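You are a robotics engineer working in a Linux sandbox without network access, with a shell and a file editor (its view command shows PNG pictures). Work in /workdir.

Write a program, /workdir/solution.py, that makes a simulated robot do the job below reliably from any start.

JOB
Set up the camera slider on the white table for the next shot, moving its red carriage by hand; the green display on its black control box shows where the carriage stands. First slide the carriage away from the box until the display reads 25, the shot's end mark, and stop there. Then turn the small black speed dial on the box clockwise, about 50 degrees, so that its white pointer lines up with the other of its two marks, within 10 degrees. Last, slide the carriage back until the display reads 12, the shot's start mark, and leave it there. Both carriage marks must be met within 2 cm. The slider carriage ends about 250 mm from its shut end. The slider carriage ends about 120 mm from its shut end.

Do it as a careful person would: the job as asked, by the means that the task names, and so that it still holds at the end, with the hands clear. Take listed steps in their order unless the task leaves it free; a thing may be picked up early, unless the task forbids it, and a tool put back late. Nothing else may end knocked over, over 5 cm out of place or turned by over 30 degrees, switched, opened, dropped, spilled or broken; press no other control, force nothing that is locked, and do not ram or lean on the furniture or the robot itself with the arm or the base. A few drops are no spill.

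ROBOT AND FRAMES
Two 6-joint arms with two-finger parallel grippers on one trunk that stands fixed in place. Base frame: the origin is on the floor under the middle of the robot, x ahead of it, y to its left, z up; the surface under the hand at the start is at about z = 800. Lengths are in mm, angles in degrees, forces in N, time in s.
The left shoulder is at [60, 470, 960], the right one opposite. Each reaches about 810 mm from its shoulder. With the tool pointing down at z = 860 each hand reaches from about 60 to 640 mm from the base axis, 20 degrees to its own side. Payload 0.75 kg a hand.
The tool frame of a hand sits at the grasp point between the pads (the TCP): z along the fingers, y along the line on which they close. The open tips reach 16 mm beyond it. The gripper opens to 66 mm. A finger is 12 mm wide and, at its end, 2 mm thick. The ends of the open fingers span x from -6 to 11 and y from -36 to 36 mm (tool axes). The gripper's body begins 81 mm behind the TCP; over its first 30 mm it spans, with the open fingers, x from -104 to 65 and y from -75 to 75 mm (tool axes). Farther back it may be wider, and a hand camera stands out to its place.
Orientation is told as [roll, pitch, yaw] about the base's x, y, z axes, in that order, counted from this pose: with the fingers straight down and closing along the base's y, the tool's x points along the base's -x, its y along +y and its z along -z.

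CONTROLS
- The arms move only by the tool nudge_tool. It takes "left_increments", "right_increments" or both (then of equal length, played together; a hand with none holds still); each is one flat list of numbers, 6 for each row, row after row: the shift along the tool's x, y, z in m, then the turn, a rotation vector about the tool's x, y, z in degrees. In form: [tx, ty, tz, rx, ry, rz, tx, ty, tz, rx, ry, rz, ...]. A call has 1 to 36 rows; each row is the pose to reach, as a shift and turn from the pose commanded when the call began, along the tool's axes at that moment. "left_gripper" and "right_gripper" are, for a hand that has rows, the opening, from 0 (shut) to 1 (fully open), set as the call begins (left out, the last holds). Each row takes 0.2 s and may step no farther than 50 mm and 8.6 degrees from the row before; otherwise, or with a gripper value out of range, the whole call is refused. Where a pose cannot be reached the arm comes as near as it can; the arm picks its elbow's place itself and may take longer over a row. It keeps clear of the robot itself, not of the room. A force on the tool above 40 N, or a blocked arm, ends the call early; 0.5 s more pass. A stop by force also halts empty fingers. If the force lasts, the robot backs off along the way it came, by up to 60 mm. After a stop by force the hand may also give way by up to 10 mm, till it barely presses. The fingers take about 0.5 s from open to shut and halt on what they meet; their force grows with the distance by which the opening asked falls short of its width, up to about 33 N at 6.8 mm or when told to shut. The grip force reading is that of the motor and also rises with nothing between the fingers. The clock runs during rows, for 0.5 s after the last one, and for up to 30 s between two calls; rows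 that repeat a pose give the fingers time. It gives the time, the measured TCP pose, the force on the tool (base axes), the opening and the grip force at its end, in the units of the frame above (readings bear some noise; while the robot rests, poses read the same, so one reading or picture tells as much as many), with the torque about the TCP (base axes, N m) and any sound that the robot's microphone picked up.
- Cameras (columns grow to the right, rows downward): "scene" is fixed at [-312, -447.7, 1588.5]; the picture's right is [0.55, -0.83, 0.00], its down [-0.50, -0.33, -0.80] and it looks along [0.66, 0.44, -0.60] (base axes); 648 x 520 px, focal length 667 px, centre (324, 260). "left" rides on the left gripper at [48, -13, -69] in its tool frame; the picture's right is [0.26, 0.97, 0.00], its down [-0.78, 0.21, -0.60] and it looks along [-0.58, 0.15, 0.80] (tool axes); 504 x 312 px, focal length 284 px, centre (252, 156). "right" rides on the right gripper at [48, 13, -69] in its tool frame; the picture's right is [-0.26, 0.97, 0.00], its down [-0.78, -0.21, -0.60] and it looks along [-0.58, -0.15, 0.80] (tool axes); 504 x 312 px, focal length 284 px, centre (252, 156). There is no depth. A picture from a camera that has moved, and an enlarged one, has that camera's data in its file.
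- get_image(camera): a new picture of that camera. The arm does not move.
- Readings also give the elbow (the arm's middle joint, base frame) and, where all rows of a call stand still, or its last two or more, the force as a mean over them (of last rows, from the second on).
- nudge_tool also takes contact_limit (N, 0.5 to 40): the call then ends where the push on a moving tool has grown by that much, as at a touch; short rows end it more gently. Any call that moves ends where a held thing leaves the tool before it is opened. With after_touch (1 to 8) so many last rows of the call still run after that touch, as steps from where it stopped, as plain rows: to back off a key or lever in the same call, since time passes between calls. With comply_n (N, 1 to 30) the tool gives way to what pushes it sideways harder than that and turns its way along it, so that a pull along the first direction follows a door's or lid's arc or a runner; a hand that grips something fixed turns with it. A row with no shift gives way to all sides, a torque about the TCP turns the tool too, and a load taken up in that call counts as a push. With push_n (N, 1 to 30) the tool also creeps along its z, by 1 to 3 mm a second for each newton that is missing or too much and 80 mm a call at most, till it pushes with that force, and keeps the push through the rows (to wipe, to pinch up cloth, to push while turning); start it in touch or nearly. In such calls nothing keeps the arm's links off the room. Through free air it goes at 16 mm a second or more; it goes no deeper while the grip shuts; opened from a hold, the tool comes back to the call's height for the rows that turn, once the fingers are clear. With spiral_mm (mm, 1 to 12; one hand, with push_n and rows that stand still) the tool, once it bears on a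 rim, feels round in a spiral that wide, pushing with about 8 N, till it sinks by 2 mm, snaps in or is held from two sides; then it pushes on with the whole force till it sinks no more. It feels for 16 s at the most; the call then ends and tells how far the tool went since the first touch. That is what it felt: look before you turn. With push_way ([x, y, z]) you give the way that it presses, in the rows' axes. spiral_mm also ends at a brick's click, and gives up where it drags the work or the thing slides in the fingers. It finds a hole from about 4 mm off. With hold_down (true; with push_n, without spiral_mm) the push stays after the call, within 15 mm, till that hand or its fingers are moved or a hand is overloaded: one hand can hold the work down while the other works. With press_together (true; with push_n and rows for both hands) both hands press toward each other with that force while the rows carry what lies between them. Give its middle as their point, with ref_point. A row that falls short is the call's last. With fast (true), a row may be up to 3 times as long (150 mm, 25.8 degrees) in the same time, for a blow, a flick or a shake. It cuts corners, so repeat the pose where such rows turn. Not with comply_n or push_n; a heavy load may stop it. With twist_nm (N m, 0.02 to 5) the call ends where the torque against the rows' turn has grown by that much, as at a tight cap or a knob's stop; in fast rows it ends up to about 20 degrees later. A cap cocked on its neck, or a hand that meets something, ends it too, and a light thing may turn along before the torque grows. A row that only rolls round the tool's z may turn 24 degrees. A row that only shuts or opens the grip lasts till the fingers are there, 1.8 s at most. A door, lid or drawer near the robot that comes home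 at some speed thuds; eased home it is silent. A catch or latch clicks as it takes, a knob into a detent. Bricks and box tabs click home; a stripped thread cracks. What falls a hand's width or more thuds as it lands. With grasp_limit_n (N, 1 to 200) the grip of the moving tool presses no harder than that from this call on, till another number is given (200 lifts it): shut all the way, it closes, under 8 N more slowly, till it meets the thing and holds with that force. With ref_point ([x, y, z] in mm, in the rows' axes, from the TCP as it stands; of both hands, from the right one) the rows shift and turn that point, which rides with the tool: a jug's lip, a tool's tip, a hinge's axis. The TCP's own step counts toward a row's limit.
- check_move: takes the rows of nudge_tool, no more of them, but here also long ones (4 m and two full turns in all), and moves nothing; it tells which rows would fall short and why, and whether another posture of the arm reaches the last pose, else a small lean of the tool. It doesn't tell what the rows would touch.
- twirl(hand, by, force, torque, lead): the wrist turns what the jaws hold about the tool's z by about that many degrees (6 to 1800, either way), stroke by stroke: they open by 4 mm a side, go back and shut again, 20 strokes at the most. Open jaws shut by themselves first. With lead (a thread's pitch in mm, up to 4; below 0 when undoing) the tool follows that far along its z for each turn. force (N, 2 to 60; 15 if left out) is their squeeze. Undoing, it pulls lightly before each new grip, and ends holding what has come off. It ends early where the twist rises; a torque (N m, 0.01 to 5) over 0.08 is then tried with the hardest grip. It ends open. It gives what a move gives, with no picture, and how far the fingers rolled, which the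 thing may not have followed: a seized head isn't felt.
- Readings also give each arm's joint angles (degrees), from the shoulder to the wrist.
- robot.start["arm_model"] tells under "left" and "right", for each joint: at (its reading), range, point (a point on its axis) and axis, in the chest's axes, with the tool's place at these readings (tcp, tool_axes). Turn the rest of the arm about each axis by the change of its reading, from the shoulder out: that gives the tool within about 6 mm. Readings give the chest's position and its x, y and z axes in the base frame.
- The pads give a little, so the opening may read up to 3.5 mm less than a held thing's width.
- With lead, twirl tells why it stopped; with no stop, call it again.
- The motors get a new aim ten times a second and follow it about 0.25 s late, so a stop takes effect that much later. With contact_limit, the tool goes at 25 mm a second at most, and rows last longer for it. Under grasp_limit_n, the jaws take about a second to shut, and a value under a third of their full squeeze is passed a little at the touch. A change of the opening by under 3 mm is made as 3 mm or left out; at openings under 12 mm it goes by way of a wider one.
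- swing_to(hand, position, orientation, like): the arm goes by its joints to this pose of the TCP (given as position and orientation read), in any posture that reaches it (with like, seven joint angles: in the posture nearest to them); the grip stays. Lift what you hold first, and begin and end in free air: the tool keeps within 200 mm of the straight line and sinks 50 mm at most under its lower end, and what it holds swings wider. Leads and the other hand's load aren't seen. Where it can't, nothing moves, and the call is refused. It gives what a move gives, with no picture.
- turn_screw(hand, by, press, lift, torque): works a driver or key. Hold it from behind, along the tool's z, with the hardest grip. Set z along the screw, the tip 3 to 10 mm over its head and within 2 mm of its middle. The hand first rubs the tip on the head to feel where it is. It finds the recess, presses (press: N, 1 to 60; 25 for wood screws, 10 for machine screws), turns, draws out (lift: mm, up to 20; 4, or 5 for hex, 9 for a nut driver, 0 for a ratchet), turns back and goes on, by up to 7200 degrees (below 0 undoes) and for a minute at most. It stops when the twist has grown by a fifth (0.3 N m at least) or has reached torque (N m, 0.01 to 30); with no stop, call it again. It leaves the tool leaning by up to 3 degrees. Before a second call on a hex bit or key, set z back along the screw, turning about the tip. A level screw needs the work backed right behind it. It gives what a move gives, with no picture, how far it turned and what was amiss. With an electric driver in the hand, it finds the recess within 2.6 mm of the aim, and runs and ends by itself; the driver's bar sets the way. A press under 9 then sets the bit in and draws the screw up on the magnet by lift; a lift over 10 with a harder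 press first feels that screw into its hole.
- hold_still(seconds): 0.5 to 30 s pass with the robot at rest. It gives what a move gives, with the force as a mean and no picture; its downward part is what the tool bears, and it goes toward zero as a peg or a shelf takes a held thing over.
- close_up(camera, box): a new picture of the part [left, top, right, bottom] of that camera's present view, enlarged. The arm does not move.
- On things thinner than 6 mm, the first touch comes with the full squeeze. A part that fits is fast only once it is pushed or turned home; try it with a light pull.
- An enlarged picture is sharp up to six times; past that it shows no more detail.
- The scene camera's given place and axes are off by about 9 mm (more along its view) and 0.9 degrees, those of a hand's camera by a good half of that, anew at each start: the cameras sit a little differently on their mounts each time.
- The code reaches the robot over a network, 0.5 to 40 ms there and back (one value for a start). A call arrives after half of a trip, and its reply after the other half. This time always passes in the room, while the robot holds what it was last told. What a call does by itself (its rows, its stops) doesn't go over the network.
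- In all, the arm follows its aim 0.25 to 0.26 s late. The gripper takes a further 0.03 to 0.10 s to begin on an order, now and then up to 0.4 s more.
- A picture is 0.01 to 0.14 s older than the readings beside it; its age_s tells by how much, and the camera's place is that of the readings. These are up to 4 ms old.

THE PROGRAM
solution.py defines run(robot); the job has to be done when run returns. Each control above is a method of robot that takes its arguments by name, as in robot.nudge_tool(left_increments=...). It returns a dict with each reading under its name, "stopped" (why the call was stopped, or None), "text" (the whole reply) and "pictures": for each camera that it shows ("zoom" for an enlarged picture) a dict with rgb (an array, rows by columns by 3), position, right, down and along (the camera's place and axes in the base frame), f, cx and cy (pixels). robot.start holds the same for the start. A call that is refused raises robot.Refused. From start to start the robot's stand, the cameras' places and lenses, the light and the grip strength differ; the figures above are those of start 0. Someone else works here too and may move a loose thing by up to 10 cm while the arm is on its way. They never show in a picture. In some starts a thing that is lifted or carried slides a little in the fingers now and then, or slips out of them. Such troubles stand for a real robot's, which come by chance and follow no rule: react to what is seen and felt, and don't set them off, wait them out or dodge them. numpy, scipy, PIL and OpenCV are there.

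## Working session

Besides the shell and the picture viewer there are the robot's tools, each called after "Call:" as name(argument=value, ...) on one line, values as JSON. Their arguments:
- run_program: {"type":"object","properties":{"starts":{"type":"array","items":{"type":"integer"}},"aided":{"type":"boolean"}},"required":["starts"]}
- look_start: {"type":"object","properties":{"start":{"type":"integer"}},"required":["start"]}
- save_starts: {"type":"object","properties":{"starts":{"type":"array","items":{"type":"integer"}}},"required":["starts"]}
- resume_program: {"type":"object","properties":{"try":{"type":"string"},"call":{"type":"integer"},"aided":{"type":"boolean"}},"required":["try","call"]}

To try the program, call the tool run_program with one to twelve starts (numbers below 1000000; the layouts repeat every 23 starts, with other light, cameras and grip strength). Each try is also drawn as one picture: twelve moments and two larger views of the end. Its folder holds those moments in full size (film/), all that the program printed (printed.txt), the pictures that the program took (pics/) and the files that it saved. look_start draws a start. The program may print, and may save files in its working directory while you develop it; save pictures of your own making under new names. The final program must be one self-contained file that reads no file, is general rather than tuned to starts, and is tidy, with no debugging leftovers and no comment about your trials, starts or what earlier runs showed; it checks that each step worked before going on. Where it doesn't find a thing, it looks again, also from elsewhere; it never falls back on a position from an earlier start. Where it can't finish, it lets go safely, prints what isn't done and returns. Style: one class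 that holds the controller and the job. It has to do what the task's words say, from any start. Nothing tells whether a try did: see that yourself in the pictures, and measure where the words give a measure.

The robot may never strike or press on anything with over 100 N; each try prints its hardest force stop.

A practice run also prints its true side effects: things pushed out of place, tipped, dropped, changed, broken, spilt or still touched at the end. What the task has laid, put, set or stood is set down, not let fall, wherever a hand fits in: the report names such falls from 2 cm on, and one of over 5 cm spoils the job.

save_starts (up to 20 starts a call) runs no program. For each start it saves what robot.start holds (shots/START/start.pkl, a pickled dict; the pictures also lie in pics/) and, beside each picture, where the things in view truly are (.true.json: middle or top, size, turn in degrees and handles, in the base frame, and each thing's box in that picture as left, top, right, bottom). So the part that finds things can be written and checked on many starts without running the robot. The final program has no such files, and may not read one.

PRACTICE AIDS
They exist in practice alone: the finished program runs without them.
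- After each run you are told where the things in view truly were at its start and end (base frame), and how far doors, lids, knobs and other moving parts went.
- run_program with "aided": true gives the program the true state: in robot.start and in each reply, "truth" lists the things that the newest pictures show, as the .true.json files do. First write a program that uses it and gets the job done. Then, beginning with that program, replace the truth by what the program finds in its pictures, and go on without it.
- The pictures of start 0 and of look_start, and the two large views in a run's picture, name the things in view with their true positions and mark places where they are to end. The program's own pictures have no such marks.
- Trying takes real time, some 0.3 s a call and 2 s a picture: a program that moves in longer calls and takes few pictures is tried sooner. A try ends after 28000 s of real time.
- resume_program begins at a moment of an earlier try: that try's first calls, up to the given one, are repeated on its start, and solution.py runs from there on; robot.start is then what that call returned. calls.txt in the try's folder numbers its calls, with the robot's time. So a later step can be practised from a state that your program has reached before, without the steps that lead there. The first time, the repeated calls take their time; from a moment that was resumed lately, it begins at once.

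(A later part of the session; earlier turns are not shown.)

View /workdir/m0.png

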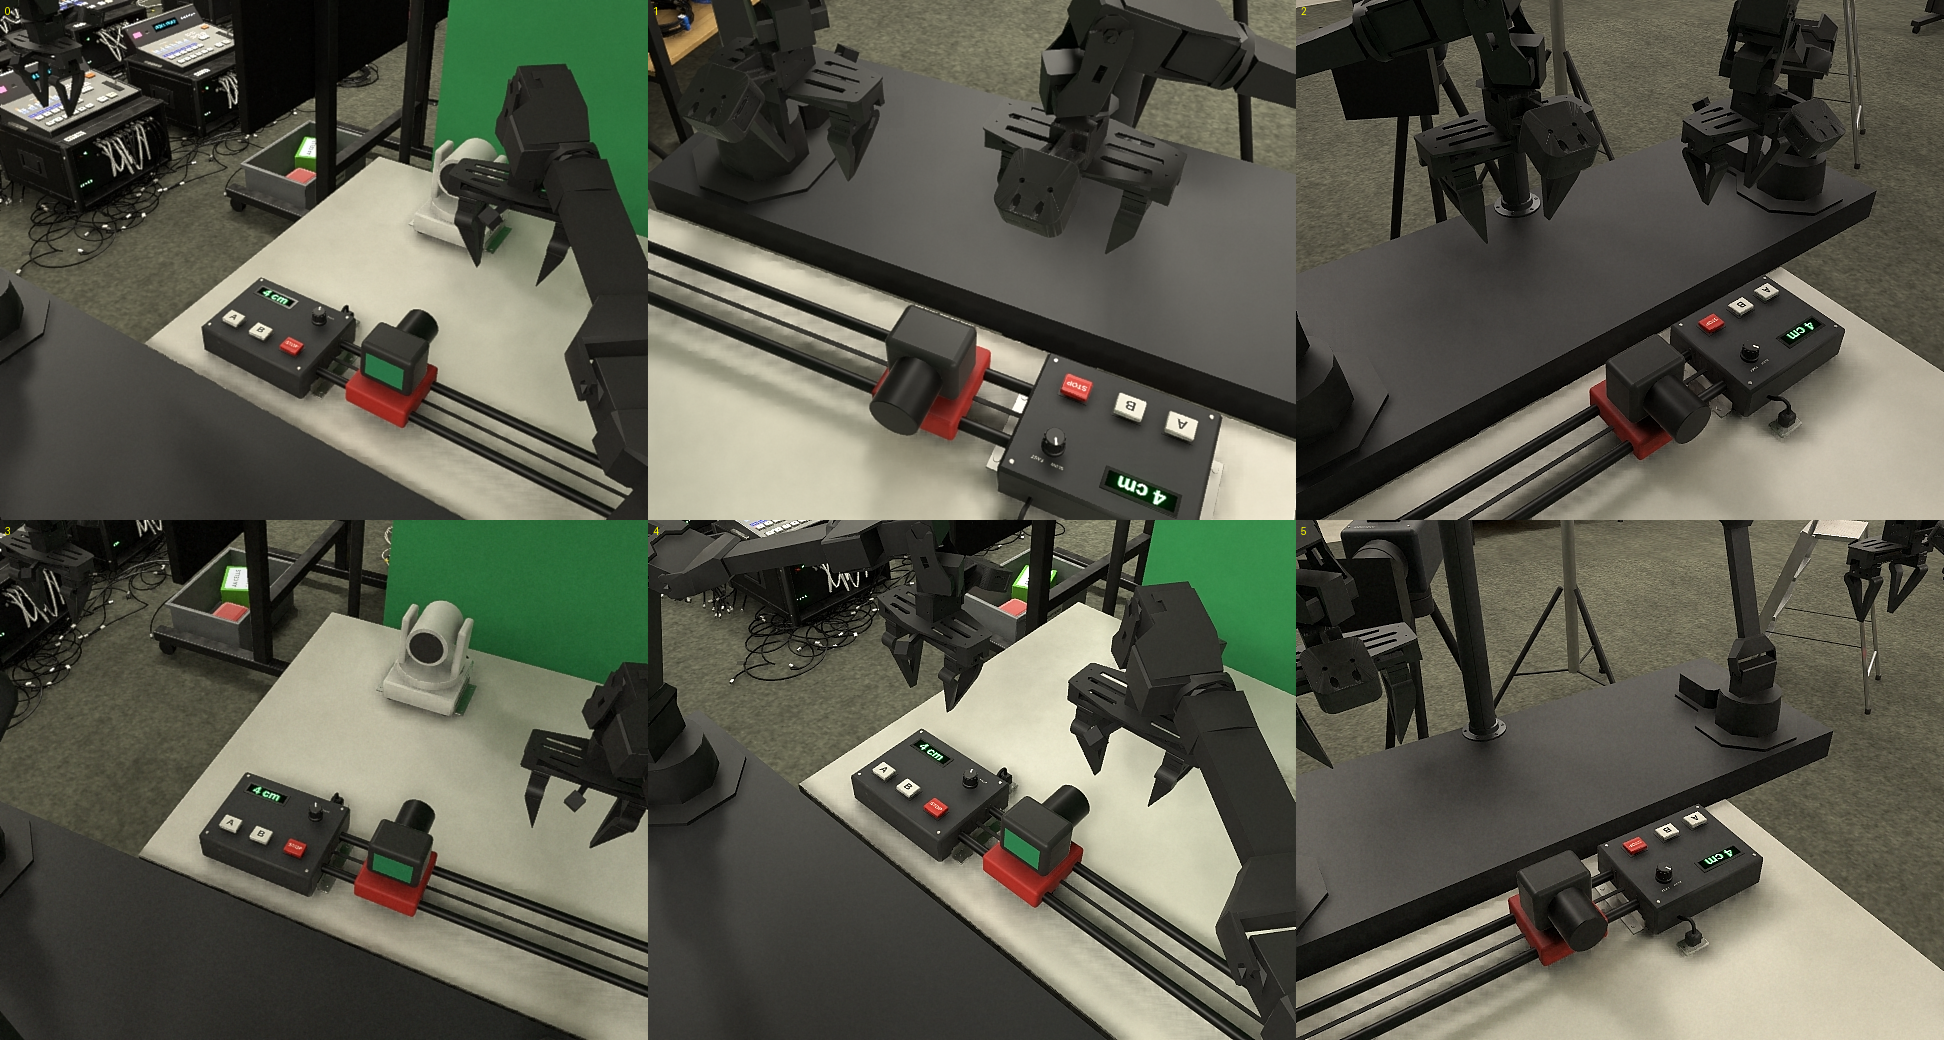

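View /workdir/m6.png

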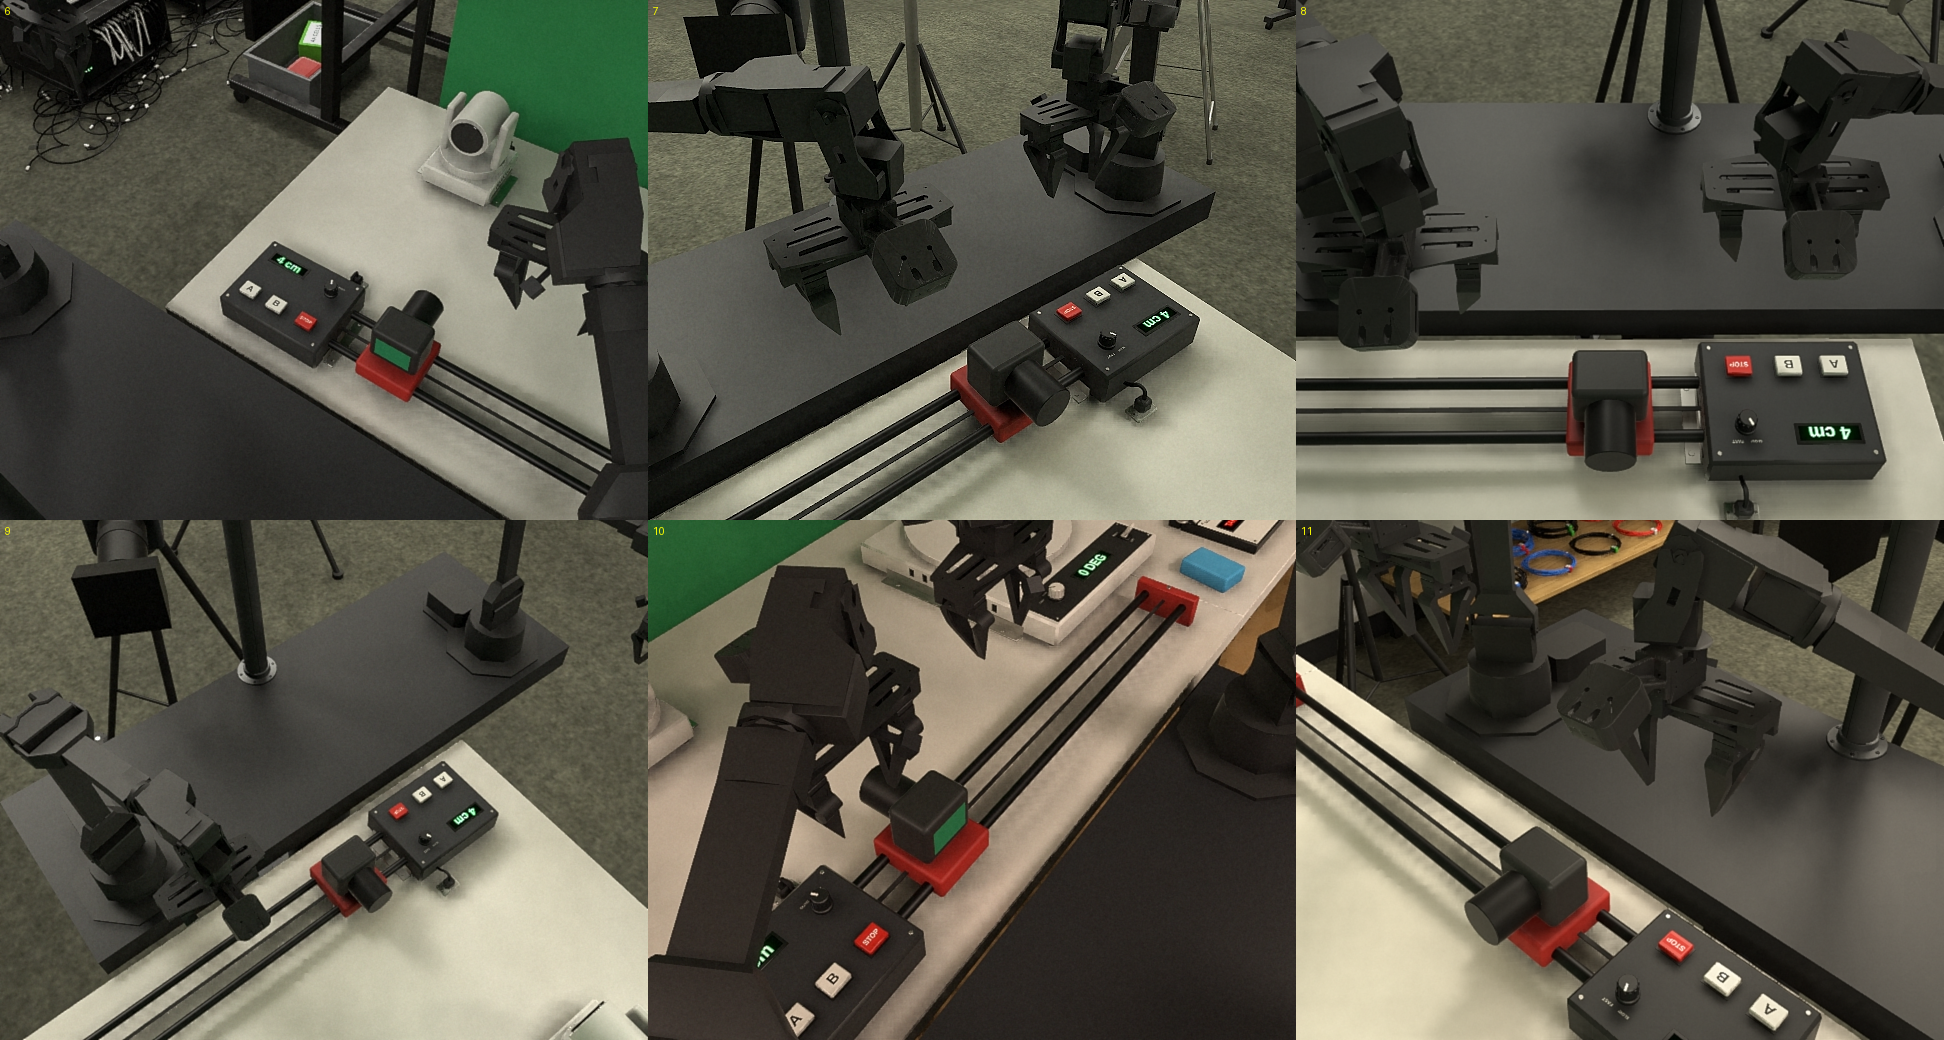

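View /workdir/m12.png

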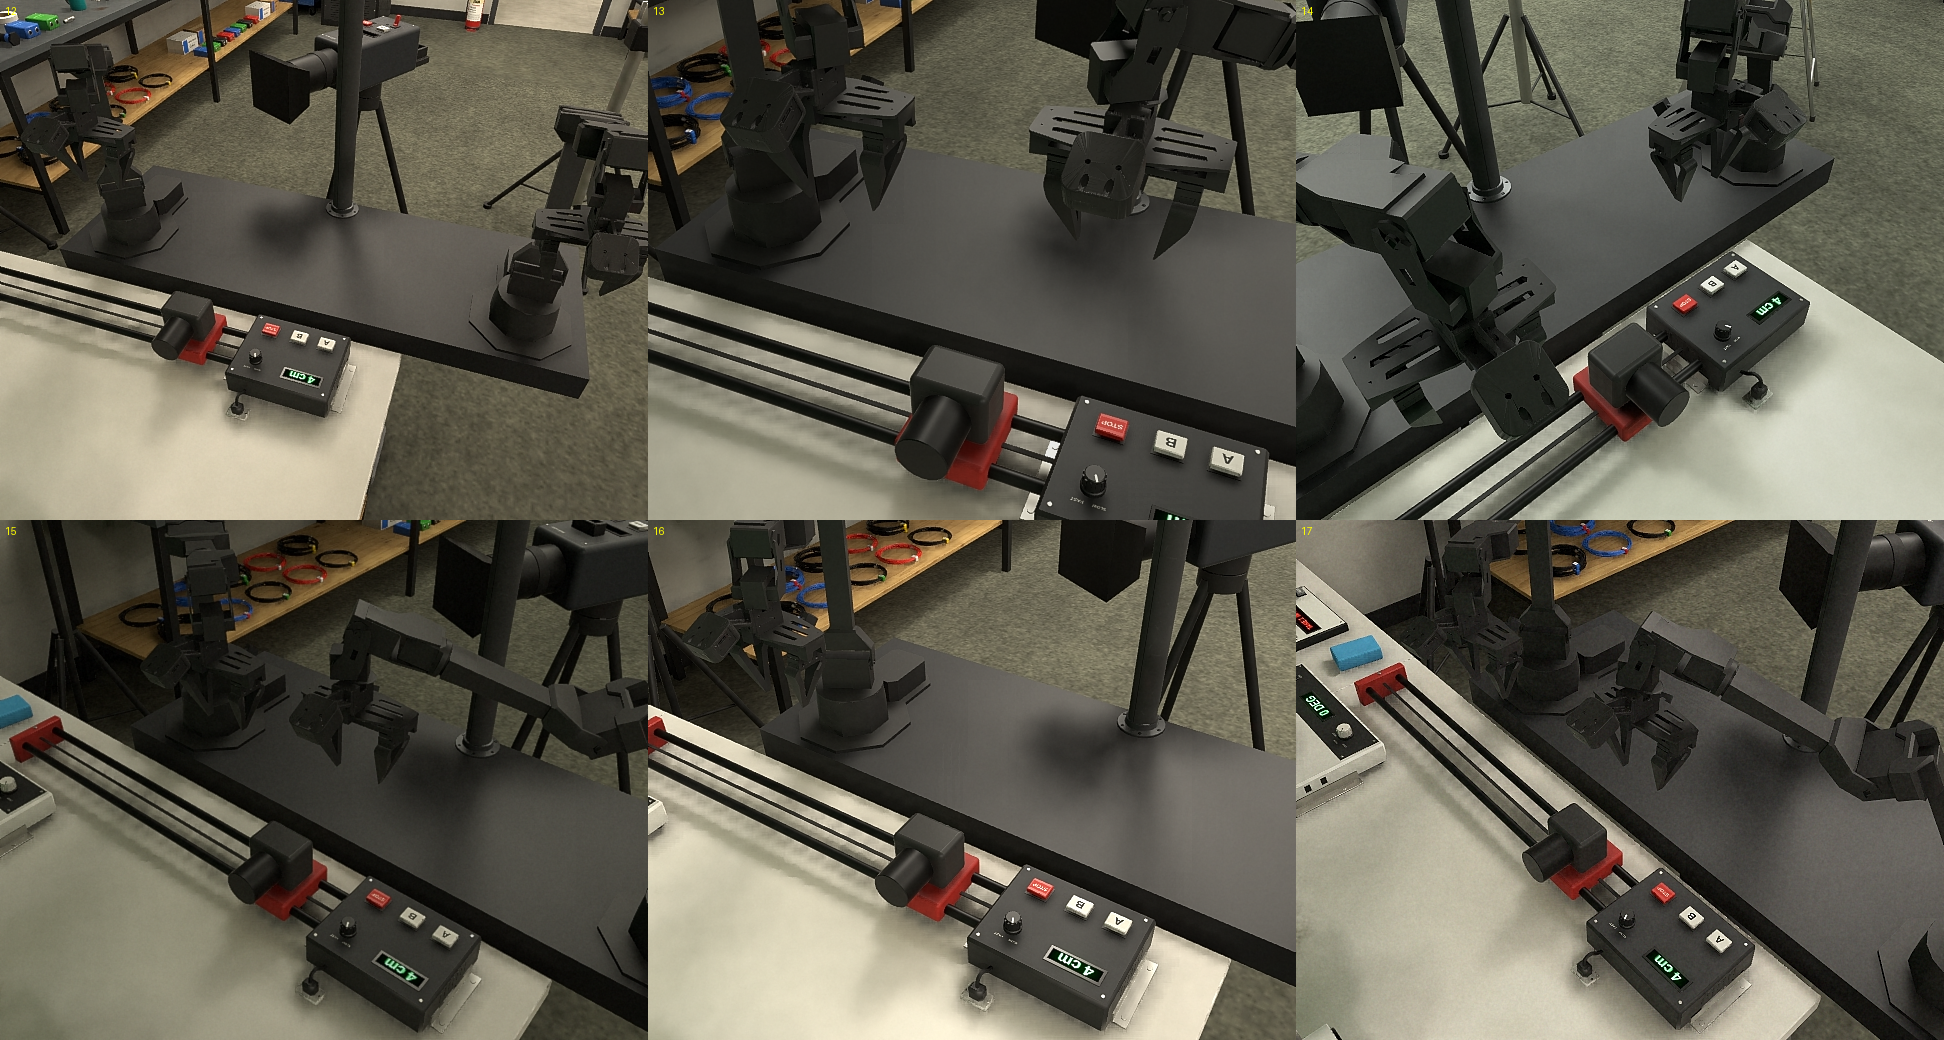

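```bash
cd /workdir; mkdir -p dev; cat > dev/base.py <<'EOF'
import numpy as np, pickle, cv2
from scipy.spatial.transform import Rotation as Rot
DOWN = np.diag([-1.0, 1.0, -1.0])
def rpy(o): return Rot.from_euler('xyz', o, degrees=True).as_matrix() @ DOWN
class B:
    def __init__(s, robot):
        s.r = robot; s.last = robot.start; s.log = []
    def pose(s, h):
        return np.array(s.last[h + '_position'], float), rpy(s.last[h + '_orientation'])
    def rows(s, h, dp, dR, step=30, astep=6):
        p, R = s.pose(h)
        t = R.T @ dp; w = R.T @ Rot.from_matrix(dR).as_rotvec(degrees=True)
        n = int(max(1, np.ceil(np.linalg.norm(t) / step), np.ceil(np.linalg.norm(w) / astep)))
        out = []
        for i in range(1, n + 1):
            out += list(t * i / n / 1000) + list(w * i / n)
        return [float(x) for x in out]
    def shift(s, h, dp, dR=np.eye(3), step=30, astep=6, grip=None, **kw):
        a = {h + '_increments': s.rows(h, np.array(dp, float), dR, step, astep)}
        if grip is not None: a[h + '_gripper'] = grip
        s.last = s.r.nudge_tool(**a, **kw)
        s.show(h)
        return s.last
    def go(s, h, p, o, **kw):
        p0, R0 = s.pose(h)
        print('go', h, np.round(p, 1), o)
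        return s.shift(h, np.array(p) - p0, rpy(o) @ R0.T, **kw)
    def show(s, h):
        l = s.last
        print('   t', l['clock'], h, l[h + '_position'], l[h + '_orientation'], 'F', l[h + '_ft_force'], 'M', l[h + '_moment'], 'w', l[h + '_grip_width'], l[h + '_gripper_force'], 'stop', l['stopped'], list(l.get('pictures', {})),
              [(t['name'][-8:], t['now']) for t in s.things(l)])
    def things(s, l):
        t = l.get('truth') or []
        if isinstance(t, dict): t = t.get('things', [])
        return [x for x in t if 'now' in x]
    def truth(s, name):
        for t in s.things(s.r.start):
            if t['name'] == name: return t
    def pic(s, cam, tag, box=None):
        r = s.r.get_image(camera=cam) if box is None else s.r.close_up(camera=cam, box=box)
        s.log.append((tag, r)); 
        return r
    def dump(s):
        pickle.dump(s.log, open('log.pkl', 'wb'))
EOF
cat dev/base.py > solution.py; cat >> solution.py <<'EOF'
def run(robot):
    b = B(robot)
    print(robot.start['truth'])
    d = np.array(b.truth('camera slider speed dial')['centre']); c = np.array(b.truth('slider carriage')['centre'])
    for t, m in ((b.truth('camera slider speed dial'), 30), (b.truth('slider carriage'), 10)):
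        x = t['box']
        r = b.pic('scene', 'z', [x[0]-m, x[1]-m, x[2]+m, x[3]+m])
        print(r['text']); print({k: (v if k != 'rgb' else v.shape) for k, v in r['pictures']['zoom'].items()})
    r = b.go('left', d + [-60, 30, 160], [0, 0, 0])
    print(r['text'], list(r))
    b.pic('left', 'l1')
    b.go('left', d + [-20, 10, 100], [0, 0, 0])
    b.pic('left', 'l2')
    b.go('left', d + [0, 0, 60], [0, 0, 0])
    b.pic('left', 'l3')
    r = b.pic('left', 'l3z', [150, 20, 350, 170])
    print({k: (v if k != 'rgb' else v.shape) for k, v in r['pictures']['zoom'].items()})
    b.pic('scene', 's')
    b.go('left', d + [0, 150, 200], [0, 0, 0])
    b.go('right', c + [-60, 0, 160], [0, 0, 0])
    b.pic('right', 'r1')
    b.go('right', c + [-20, 0, 100], [0, 0, 0])
    b.pic('right', 'r2')
    b.pic('scene', 's')
    b.dump()
EOF
```

```text
(no output)
```

Call:
run_program(starts=[8], aided=true)

```text
start 8: the program crashed; ended at 0 s after 0 calls; force stops 0; side effects: none; picture: runs/003_start8/film.png
truly, at the start (base frame, mm): slider carriage middle [329.0, -110.0, 870.0], slid to 40.0 (shut 0.0, open 600.0); camera slider speed dial middle [355.0, 45.0, 871.0], turned to 0.0 degrees (shut 0.0, open 50.0); camera slider stop key middle [280.0, 45.0, 867.0], slid to -0.0 (shut 0.0, open 3.0); camera slider far end key middle [280.0, 105.0, 867.0], slid to -0.0 (shut 0.0, open 3.0); camera slider start end key middle [280.0, 160.0, 867.0], slid to -0.0 (shut 0.0, open 3.0); product turntable speed dial middle [465.0, -635.0, 861.0], turned to 0.0 degrees (shut 0.0, open 100.0)
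truly, at the end (base frame, mm): slider carriage middle [329.0, -110.0, 870.0], slid to 40.0 (shut 0.0, open 600.0); camera slider speed dial middle [355.0, 45.0, 871.0], turned to 0.0 degrees (shut 0.0, open 50.0); camera slider stop key middle [280.0, 45.0, 867.0], slid to -0.0 (shut 0.0, open 3.0); camera slider far end key middle [280.0, 105.0, 867.0], slid to -0.0 (shut 0.0, open 3.0); camera slider start end key middle [280.0, 160.0, 867.0], slid to -0.0 (shut 0.0, open 3.0); product turntable speed dial middle [465.0, -635.0, 861.0], turned to 0.0 degrees (shut 0.0, open 100.0)
truly, parts that move: slider carriage slides from 0 (shut) to 600 (open) mm: 40 at the start, 40 to 40 on the way, 40 at the end; camera slider speed dial turns from 0 (shut) to 50 (open) degrees: 0 at the start, 0 to 0 on the way, 0 at the end; camera slider stop key slides from 0 (shut) to 3 (open) mm: -0 at the start, -0 to -0 on the way, -0 at the end; camera slider far end key slides from 0 (shut) to 3 (open) mm: -0 at the start, -0 to -0 on the way, -0 at the end; camera slider start end key slides from 0 (shut) to 3 (open) mm: -0 at the start, -0 to -0 on the way, -0 at the end; product turntable speed dial turns from 0 (shut) to 100 (open) degrees: 0 at the start, 0 to 0 on the way, 0 at the end
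[{'name': 'slider carriage', 'centre': [329.0, -110.0, 870.0], 'moves': 'slides', 'axis': [0.0, -1.0, 0.0], 'now': 40.0, 'shut_open': [0.0, 600.0]}, {'name': 'camera slider speed dial', 'centre': [355.0, 45.0, 871.0], 'handles': [[355.0, 45.0, 876.0]], 'moves': 'turns', 'axis': [0.0, 0.0, -1.0], 'pivot': [355.0, 45.0, 860.0], 'now': 0.0, 'shut_open': [0.0, 50.0]}, {'name': 'camera slider stop key', 'centre': [280.0, 45.0, 867.0], 'handles': [[280.0, 45.0, 870.0]], 'moves': 'slides', 'axis': [0.0, 0.0, -1.0], 'now': -0.0, 'shut_open': [0.0, 3.0]}, {'name': 'camera slider far end key', 'centre': [280.0, 105.0, 867.0], 'handles': [[280.0, 105.0, 870.0]], 'moves': 'slides', 'axis': [0.0, 0.0, -1.0], 'now': -0.0, 'shut_open': [0.0, 3.0]}, {'name': 'camera slider start end key', 'centre': [280.0, 160.0, 867.0], 'handles': [[280.0, 160.0, 870.0]], 'moves': 'slides', 'axis': [0.0, 0.0, -1.0], 'now': -0.0, 'shut_open': [0.0, 3.0]}, {'name': 'product turntable speed dial', 'centre': [465.0, -635.0, 861.0], 'handles': [[465.0, -635.0, 866.0]], 'moves': 'turns', 'axis': [0.0, 0.0, -1.0], 'pivot': [465.0, -635.0, 850.0], 'now': 0.0, 'shut_open': [0.0, 100.0]}]
Traceback (most recent call last):
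  File "solution.py", line 50, in run
    x = t['box']
        ~^^^^^^^
KeyError: 'box'
```

```bash
cd /workdir; cat >> dev/base.py <<'EOF'
def proj(p, X):
    v = np.asarray(X, float) - p['position']; z = v @ p['along']
    return np.stack([p['cx'] + p['f'] * (v @ p['right']) / z, p['cy'] + p['f'] * (v @ p['down']) / z], -1)
def boxat(p, X, m):
    u, v = proj(p, X); H, W = p['rgb'].shape[:2]
    return [int(max(0, u - m)), int(max(0, v - m)), int(min(W, u + m)), int(min(H, v + m))]
EOF
cat dev/base.py > solution.py; cat >> solution.py <<'EOF'
def run(robot):
    b = B(robot)
    sc = robot.start['pictures']['scene']
    d = np.array(b.truth('camera slider speed dial')['centre']); c = np.array(b.truth('slider carriage')['centre'])
    for t, m in ((d, 45), (c, 80), (d + [-30, 50, 0], 110)):
        r = b.pic('scene', 'z', boxat(sc, t, m))
        print(r['text']); print({k: (v if k != 'rgb' else v.shape) for k, v in r['pictures']['zoom'].items()})
    r = b.go('left', d + [-60, 30, 160], [0, 0, 0])
    print(r['text'], list(r))
    b.pic('left', 'l1')
    b.go('left', d + [-20, 10, 100], [0, 0, 0])
    b.pic('left', 'l2')
    b.go('left', d + [0, 0, 60], [0, 0, 0])
    b.pic('left', 'l3')
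    r = b.pic('left', 'l3z', [150, 20, 350, 170])
    print({k: (v if k != 'rgb' else v.shape) for k, v in r['pictures']['zoom'].items()})
    b.pic('scene', 's')
    b.go('left', d + [0, 150, 200], [0, 0, 0])
    b.go('right', c + [-60, 0, 160], [0, 0, 0])
    b.pic('right', 'r1')
    b.go('right', c + [-20, 0, 100], [0, 0, 0])
    b.pic('right', 'r2')
    b.pic('scene', 's')
    b.dump()
EOF
```

```text
(no output)
```

Call:
run_program(starts=[8], aided=true)

```text
start 8: the program ran to its end; ended at 8 s after 17 calls; force stops 0; side effects: none; picture: runs/004_start8/film.png
truly, at the start (base frame, mm): slider carriage middle [329.0, -110.0, 870.0], slid to 40.0 (shut 0.0, open 600.0); camera slider speed dial middle [355.0, 45.0, 871.0], turned to 0.0 degrees (shut 0.0, open 50.0); camera slider stop key middle [280.0, 45.0, 867.0], slid to -0.0 (shut 0.0, open 3.0); camera slider far end key middle [280.0, 105.0, 867.0], slid to -0.0 (shut 0.0, open 3.0); camera slider start end key middle [280.0, 160.0, 867.0], slid to -0.0 (shut 0.0, open 3.0); product turntable speed dial middle [465.0, -635.0, 861.0], turned to 0.0 degrees (shut 0.0, open 100.0)
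truly, at the end (base frame, mm): slider carriage middle [329.0, -110.0, 870.0], slid to 40.0 (shut 0.0, open 600.0); camera slider speed dial middle [355.0, 45.0, 871.0], turned to 0.0 degrees (shut 0.0, open 50.0); camera slider stop key middle [280.0, 45.0, 867.0], slid to -0.0 (shut 0.0, open 3.0); camera slider start end key middle [280.0, 160.0, 867.0], slid to -0.0 (shut 0.0, open 3.0); camera slider far end key middle [280.0, 105.0, 867.0], slid to -0.0 (shut 0.0, open 3.0)
truly, parts that move: slider carriage slides from 0 (shut) to 600 (open) mm: 40 at the start, 40 to 40 on the way, 40 at the end; camera slider speed dial turns from 0 (shut) to 50 (open) degrees: 0 at the start, 0 to 0 on the way, 0 at the end; camera slider stop key slides from 0 (shut) to 3 (open) mm: -0 at the start, -0 to -0 on the way, -0 at the end; camera slider far end key slides from 0 (shut) to 3 (open) mm: -0 at the start, -0 to -0 on the way, -0 at the end; camera slider start end key slides from 0 (shut) to 3 (open) mm: -0 at the start, -0 to -0 on the way, -0 at the end; product turntable speed dial turns from 0 (shut) to 100 (open) degrees: 0 at the start, 0 to 0 on the way, 0 at the end
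_grip_width: 66.0
left_gripper_force: 0.1
left_joint angles: [59.3, 21.8, 0.0, 67.2, 0.1, 92.3, 59.1]
left_elbow: [145.0, 327.1, 1216.0]
right_position: [347.9, -276.8, 1101.5]
right_orientation: [-0.5, 0.5, 0.1]
right_ft_force: [-0.1, -1.6, -1.8]
right_moment: [0.01, 0.11, 0.04]
right_grip_width: 66.0
right_gripper_force: 0.1
right_joint angles: [33.9, -1.5, 0.0, 83.8, -0.1, 98.4, 33.8]
right_elbow: [103.0, -441.0, 1261.0]
left joints allow a turn about the tool's z of: [230.0, -110.0]
chest position: [-0.1, 0.0, 959.9]
chest axes: [[1.0, 0.0, 0.0], [0.0, 1.0, 0.0], [0.0, 0.0, 1.0]] ['stopped', 'text', 'clock', 'left_position', 'left_orientation', 'left_ft_force', 'left_moment', 'left_grip_width', 'left_gripper_force', 'left_joint angles', 'left_elbow', 'right_position', 'right_orientation', 'right_ft_force', 'right_moment', 'right_grip_width', 'right_gripper_force', 'right_joint angles', 'right_elbow', "left joints allow a turn about the tool's z of", 'chest position', 'chest axes', 'truth', 'pictures']
go left [335.  55. 971.] [0, 0, 0]
   t 2.3 left [332.2, 58.4, 985.8] [-1.2, -0.7, 0.2] F [-10.6, 16.7, -4.5] M [0.3, 0.22, 0.04] w 66.0 0.0 stop None [] [('carriage', 40.0), ('eed dial', 0.0), ('stop key', -0.0), (' end key', -0.0), (' end key', -0.0), ('eed dial', 0.0)]
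go left [355.  45. 931.] [0, 0, 0]
   t 3.4 left [355.1, 44.9, 931.2] [-0.1, 0.0, 0.2] F [-12.5, 17.5, -2.2] M [0.3, 0.23, 0.05] w 66.0 0.2 stop None [] [('carriage', 40.0), ('eed dial', 0.0), ('stop key', -0.0), (' end key', -0.0), (' end key', -0.0), ('eed dial', 0.0)]
{'position': array([ 307.3,   31.4, 1000.3]), 'right': array([-0.2602,  0.9656, -0.0035]), 'down': array([0.7743, 0.2108, 0.5967]), 'along': array([ 0.5768,  0.1526, -0.8025]), 'f': 591.1, 'cx': 256.2, 'cy': 282.9, 'age_s': 0.027, 'rgb': (312, 504, 3)}
go left [ 355.  195. 1071.] [0, 0, 0]
   t 5.4 left [361.2, 188.3, 1057.8] [0.4, 0.6, -0.2] F [14.3, -13.2, 5.2] M [-0.22, -0.28, 0.06] w 66.0 0.0 stop None [] [('carriage', 40.0), ('eed dial', 0.0), ('stop key', -0.0), ('eed dial', 0.0)]
go right [ 269. -110. 1030.] [0, 0, 0]
   t 7.3 right [268.3, -114.3, 1031.0] [-0.5, 0.0, 0.2] F [-7.9, -14.3, -6.9] M [-0.19, 0.24, 0.05] w 66.0 0.1 stop None [] [('carriage', 40.0), ('eed dial', 0.0), ('stop key', -0.0)]
go right [ 309. -110.  970.] [0, 0, 0]
   t 8.4 right [310.3, -103.6, 975.7] [0.6, -0.7, 0.0] F [2.8, 2.7, 6.1] M [-0.28, 0.12, -0.03] w 66.0 0.0 stop None [] [('carriage', 40.0), ('eed dial', 0.0), ('stop key', -0.0)]
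```

```bash
cd /workdir/runs/004_start8; ls -R; cat printed.txt | cut -c1-300 | head -150; cat calls.txt | cut -c1-200
```

```text
.:
calls.txt
film
film.png
log.pkl
pics
printed.txt
solution.py

./film:
00_0s.png
01_0s.png
02_3s.png
03_3s.png
04_3s.png
05_3s.png
06_8s.png
07_8s.png
08_8s.png
09_8s.png
10_8s.png
11_8s.png

./pics:
000_left.json
000_left.png
000_right.json
000_right.png
000_scene.json
000_scene.png
001_zoom.json
001_zoom.png
002_zoom.json
002_zoom.png
003_zoom.json
003_zoom.png
005_left.json
005_left.png
007_left.json
007_left.png
009_left.json
009_left.png
010_zoom.json
010_zoom.png
011_scene.json
011_scene.png
014_right.json
014_right.png
016_right.json
016_right.png
017_scene.json
017_scene.png
5.78 times; it has an f, cx and cy of its own
{'position': array([ 692.2, -110.7, 1622.2]), 'right': array([0.0298, 0.9996, 0.    ]), 'down': array([ 0.7973, -0.0238, -0.6031]), 'along': array([-0.6028,  0.018 , -0.7977]), 'f': 4127.3, 'cx': -421.3, 'cy': -664.4, 'age_s': 0.054, 'rgb': (520, 648, 3)}
3.25 times; it has an f, cx and cy of its own
{'position': array([ 692.2, -110.7, 1622.2]), 'right': array([0.0298, 0.9996, 0.    ]), 'down': array([ 0.7973, -0.0238, -0.6031]), 'along': array([-0.6028,  0.018 , -0.7977]), 'f': 2321.6, 'cx': 353.2, 'cy': -204.8, 'age_s': 0.064, 'rgb': (520, 648, 3)}
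2.36 times; it has an f, cx and cy of its own
{'position': array([ 692.2, -110.7, 1622.2]), 'right': array([0.0298, 0.9996, 0.    ]), 'down': array([ 0.7973, -0.0238, -0.6031]), 'along': array([-0.6028,  0.018 , -0.7977]), 'f': 1688.4, 'cx': -73.1, 'cy': -56.7, 'age_s': 0.084, 'rgb': (520, 648, 3)}
go left [ 295.   75. 1031.] [0, 0, 0]
   t 1.2 left [296.0, 72.7, 1022.0] [1.1, 0.7, -0.1] F [12.6, -20.9, 5.9] M [0.35, 0.06, 0.05] w 66.0 0.1 stop None [] [('carriage', 40.0), ('eed dial', 0.0), ('stop key', -0.0), (' end key', -0.0), (' end key', -0.0), ('eed dial', 0.0)]
clock: 1.2
left_position: [296.0, 72.7, 1022.0]
left_orientation: [1.1, 0.7, -0.1]
left_ft_force: [12.6, -20.9, 5.9]
left_moment: [0.35, 0.06, 0.05]
left_grip_width: 66.0
left_gripper_force: 0.1
left_joint angles: [59.3, 21.8, 0.0, 67.2, 0.1, 92.3, 59.1]
left_elbow: [145.0, 327.1, 1216.0]
right_position: [347.9, -276.8, 1101.5]
right_orientation: [-0.5, 0.5, 0.1]
right_ft_force: [-0.1, -1.6, -1.8]
right_moment: [0.01, 0.11, 0.04]
right_grip_width: 66.0
right_gripper_force: 0.1
right_joint angles: [33.9, -1.5, 0.0, 83.8, -0.1, 98.4, 33.8]
right_elbow: [103.0, -441.0, 1261.0]
left joints allow a turn about the tool's z of: [230.0, -110.0]
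chest position: [-0.1, 0.0, 959.9]
chest axes: [[1.0, 0.0, 0.0], [0.0, 1.0, 0.0], [0.0, 0.0, 1.0]] ['stopped', 'text', 'clock', 'left_position', 'left_orientation', 'left_ft_force', 'left_moment', 'left_grip_width', 'left_gripper_force', 'left_joint angles', 'left_elbow', 'right_position', 'right_orientation', 'right_ft_force', 'righ
go left [335.  55. 971.] [0, 0, 0]
   t 2.3 left [332.2, 58.4, 985.8] [-1.2, -0.7, 0.2] F [-10.6, 16.7, -4.5] M [0.3, 0.22, 0.04] w 66.0 0.0 stop None [] [('carriage', 40.0), ('eed dial', 0.0), ('stop key', -0.0), (' end key', -0.0), (' end key', -0.0), ('eed dial', 0.0)]
go left [355.  45. 931.] [0, 0, 0]
   t 3.4 left [355.1, 44.9, 931.2] [-0.1, 0.0, 0.2] F [-12.5, 17.5, -2.2] M [0.3, 0.23, 0.05] w 66.0 0.2 stop None [] [('carriage', 40.0), ('eed dial', 0.0), ('stop key', -0.0), (' end key', -0.0), (' end key', -0.0), ('eed dial', 0.0)]
{'position': array([ 307.3,   31.4, 1000.3]), 'right': array([-0.2602,  0.9656, -0.0035]), 'down': array([0.7743, 0.2108, 0.5967]), 'along': array([ 0.5768,  0.1526, -0.8025]), 'f': 591.1, 'cx': 256.2, 'cy': 282.9, 'age_s': 0.027, 'rgb': (312, 504, 3)}
go left [ 355.  195. 1071.] [0, 0, 0]
   t 5.4 left [361.2, 188.3, 1057.8] [0.4, 0.6, -0.2] F [14.3, -13.2, 5.2] M [-0.22, -0.28, 0.06] w 66.0 0.0 stop None [] [('carriage', 40.0), ('eed dial', 0.0), ('stop key', -0.0), ('eed dial', 0.0)]
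go right [ 269. -110. 1030.] [0, 0, 0]
   t 7.3 right [268.3, -114.3, 1031.0] [-0.5, 0.0, 0.2] F [-7.9, -14.3, -6.9] M [-0.19, 0.24, 0.05] w 66.0 0.1 stop None [] [('carriage', 40.0), ('eed dial', 0.0), ('stop key', -0.0)]
go right [ 309. -110.  970.] [0, 0, 0]
   t 8.4 right [310.3, -103.6, 975.7] [0.6, -0.7, 0.0] F [2.8, 2.7, 6.1] M [-0.28, 0.12, -0.03] w 66.0 0.0 stop None [] [('carriage', 40.0), ('eed dial', 0.0), ('stop key', -0.0)]
1 0.0 s close_up
2 0.0 s close_up
3 0.1 s close_up
4 1.2 s nudge_tool
5 1.2 s get_image
6 2.3 s nudge_tool
7 2.3 s get_image
8 3.4 s nudge_tool
9 3.4 s get_image
10 3.4 s close_up
11 3.5 s get_image
12 5.4 s nudge_tool
13 7.3 s nudge_tool
14 7.3 s get_image
15 8.4 s nudge_tool
16 8.4 s get_image
17 8.4 s get_image
```

View /workdir/runs/004_start8/film.png

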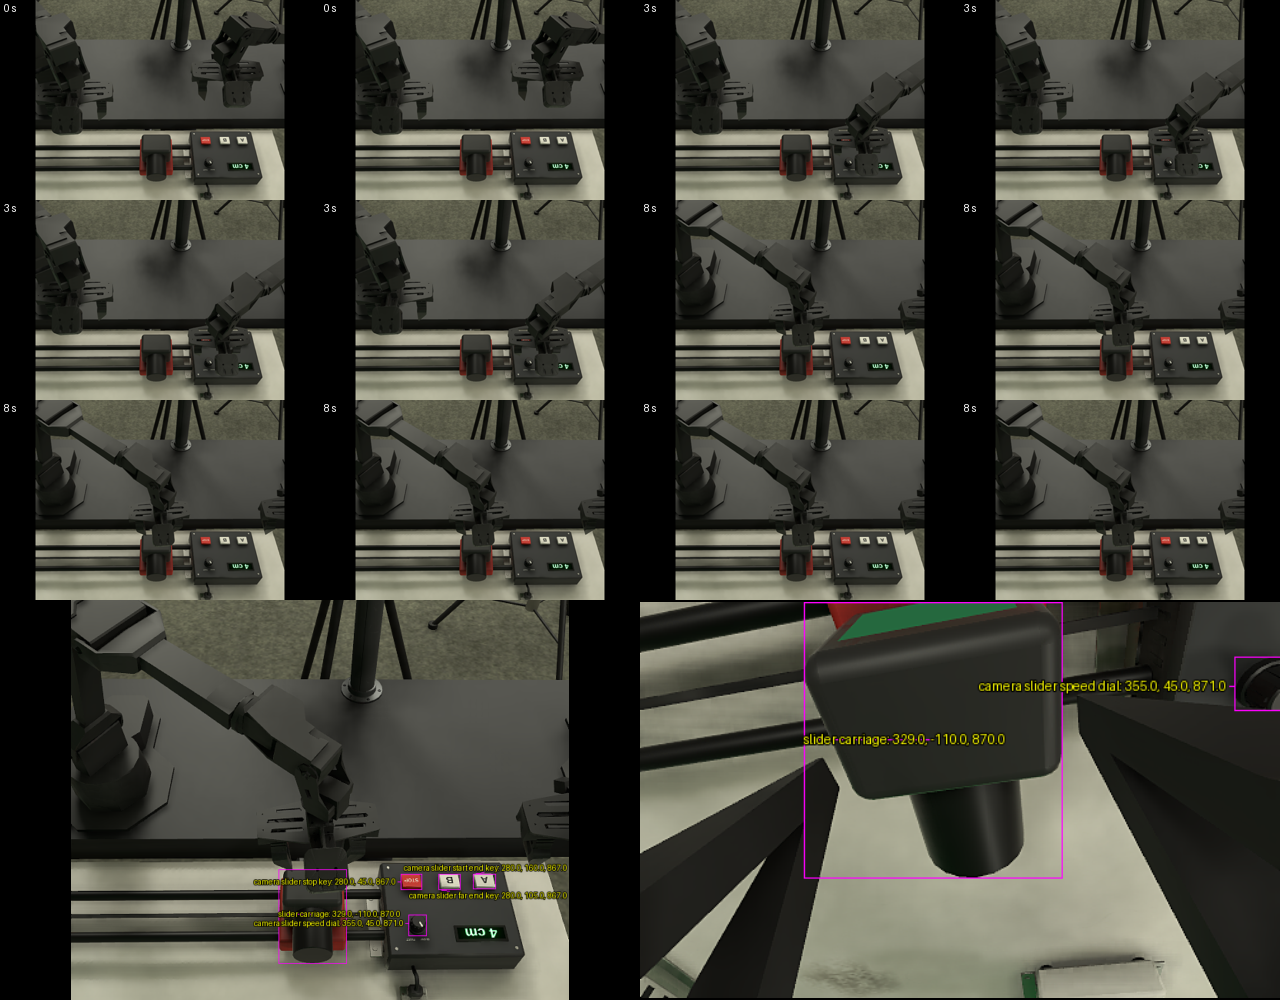

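```bash
cd /workdir; cat > dev/mont.py <<'EOF'
import sys
from PIL import Image, ImageDraw
def mont(files, out, cols=3, scale=1):
    ims=[Image.open(f).convert('RGB') for f in files]
    if scale!=1: ims=[i.resize((int(i.width*scale),int(i.height*scale)),Image.LANCZOS) for i in ims]
    W=max(i.width for i in ims); H=max(i.height for i in ims)
    m=Image.new('RGB',(W*cols,H*((len(ims)+cols-1)//cols)))
    for k,(i,f) in enumerate(zip(ims,files)):
        ImageDraw.Draw(i).text((3,3),'/'.join(f.split('/')[-3:]),fill=(255,255,0)); m.paste(i,(W*(k%cols),H*(k//cols)))
    m.save(out)
if __name__=='__main__': mont(sys.argv[4:],sys.argv[1],int(sys.argv[2]),float(sys.argv[3]))
EOF
P=runs/004_start8/pics; python3 dev/mont.py a.png 3 1 $P/00[123]_zoom.png;  python3 dev/mont.py b.png 2 1.8 $P/00[579]_left.png $P/010_zoom.png $P/01[46]_right.png
```

```text
(no output)
```

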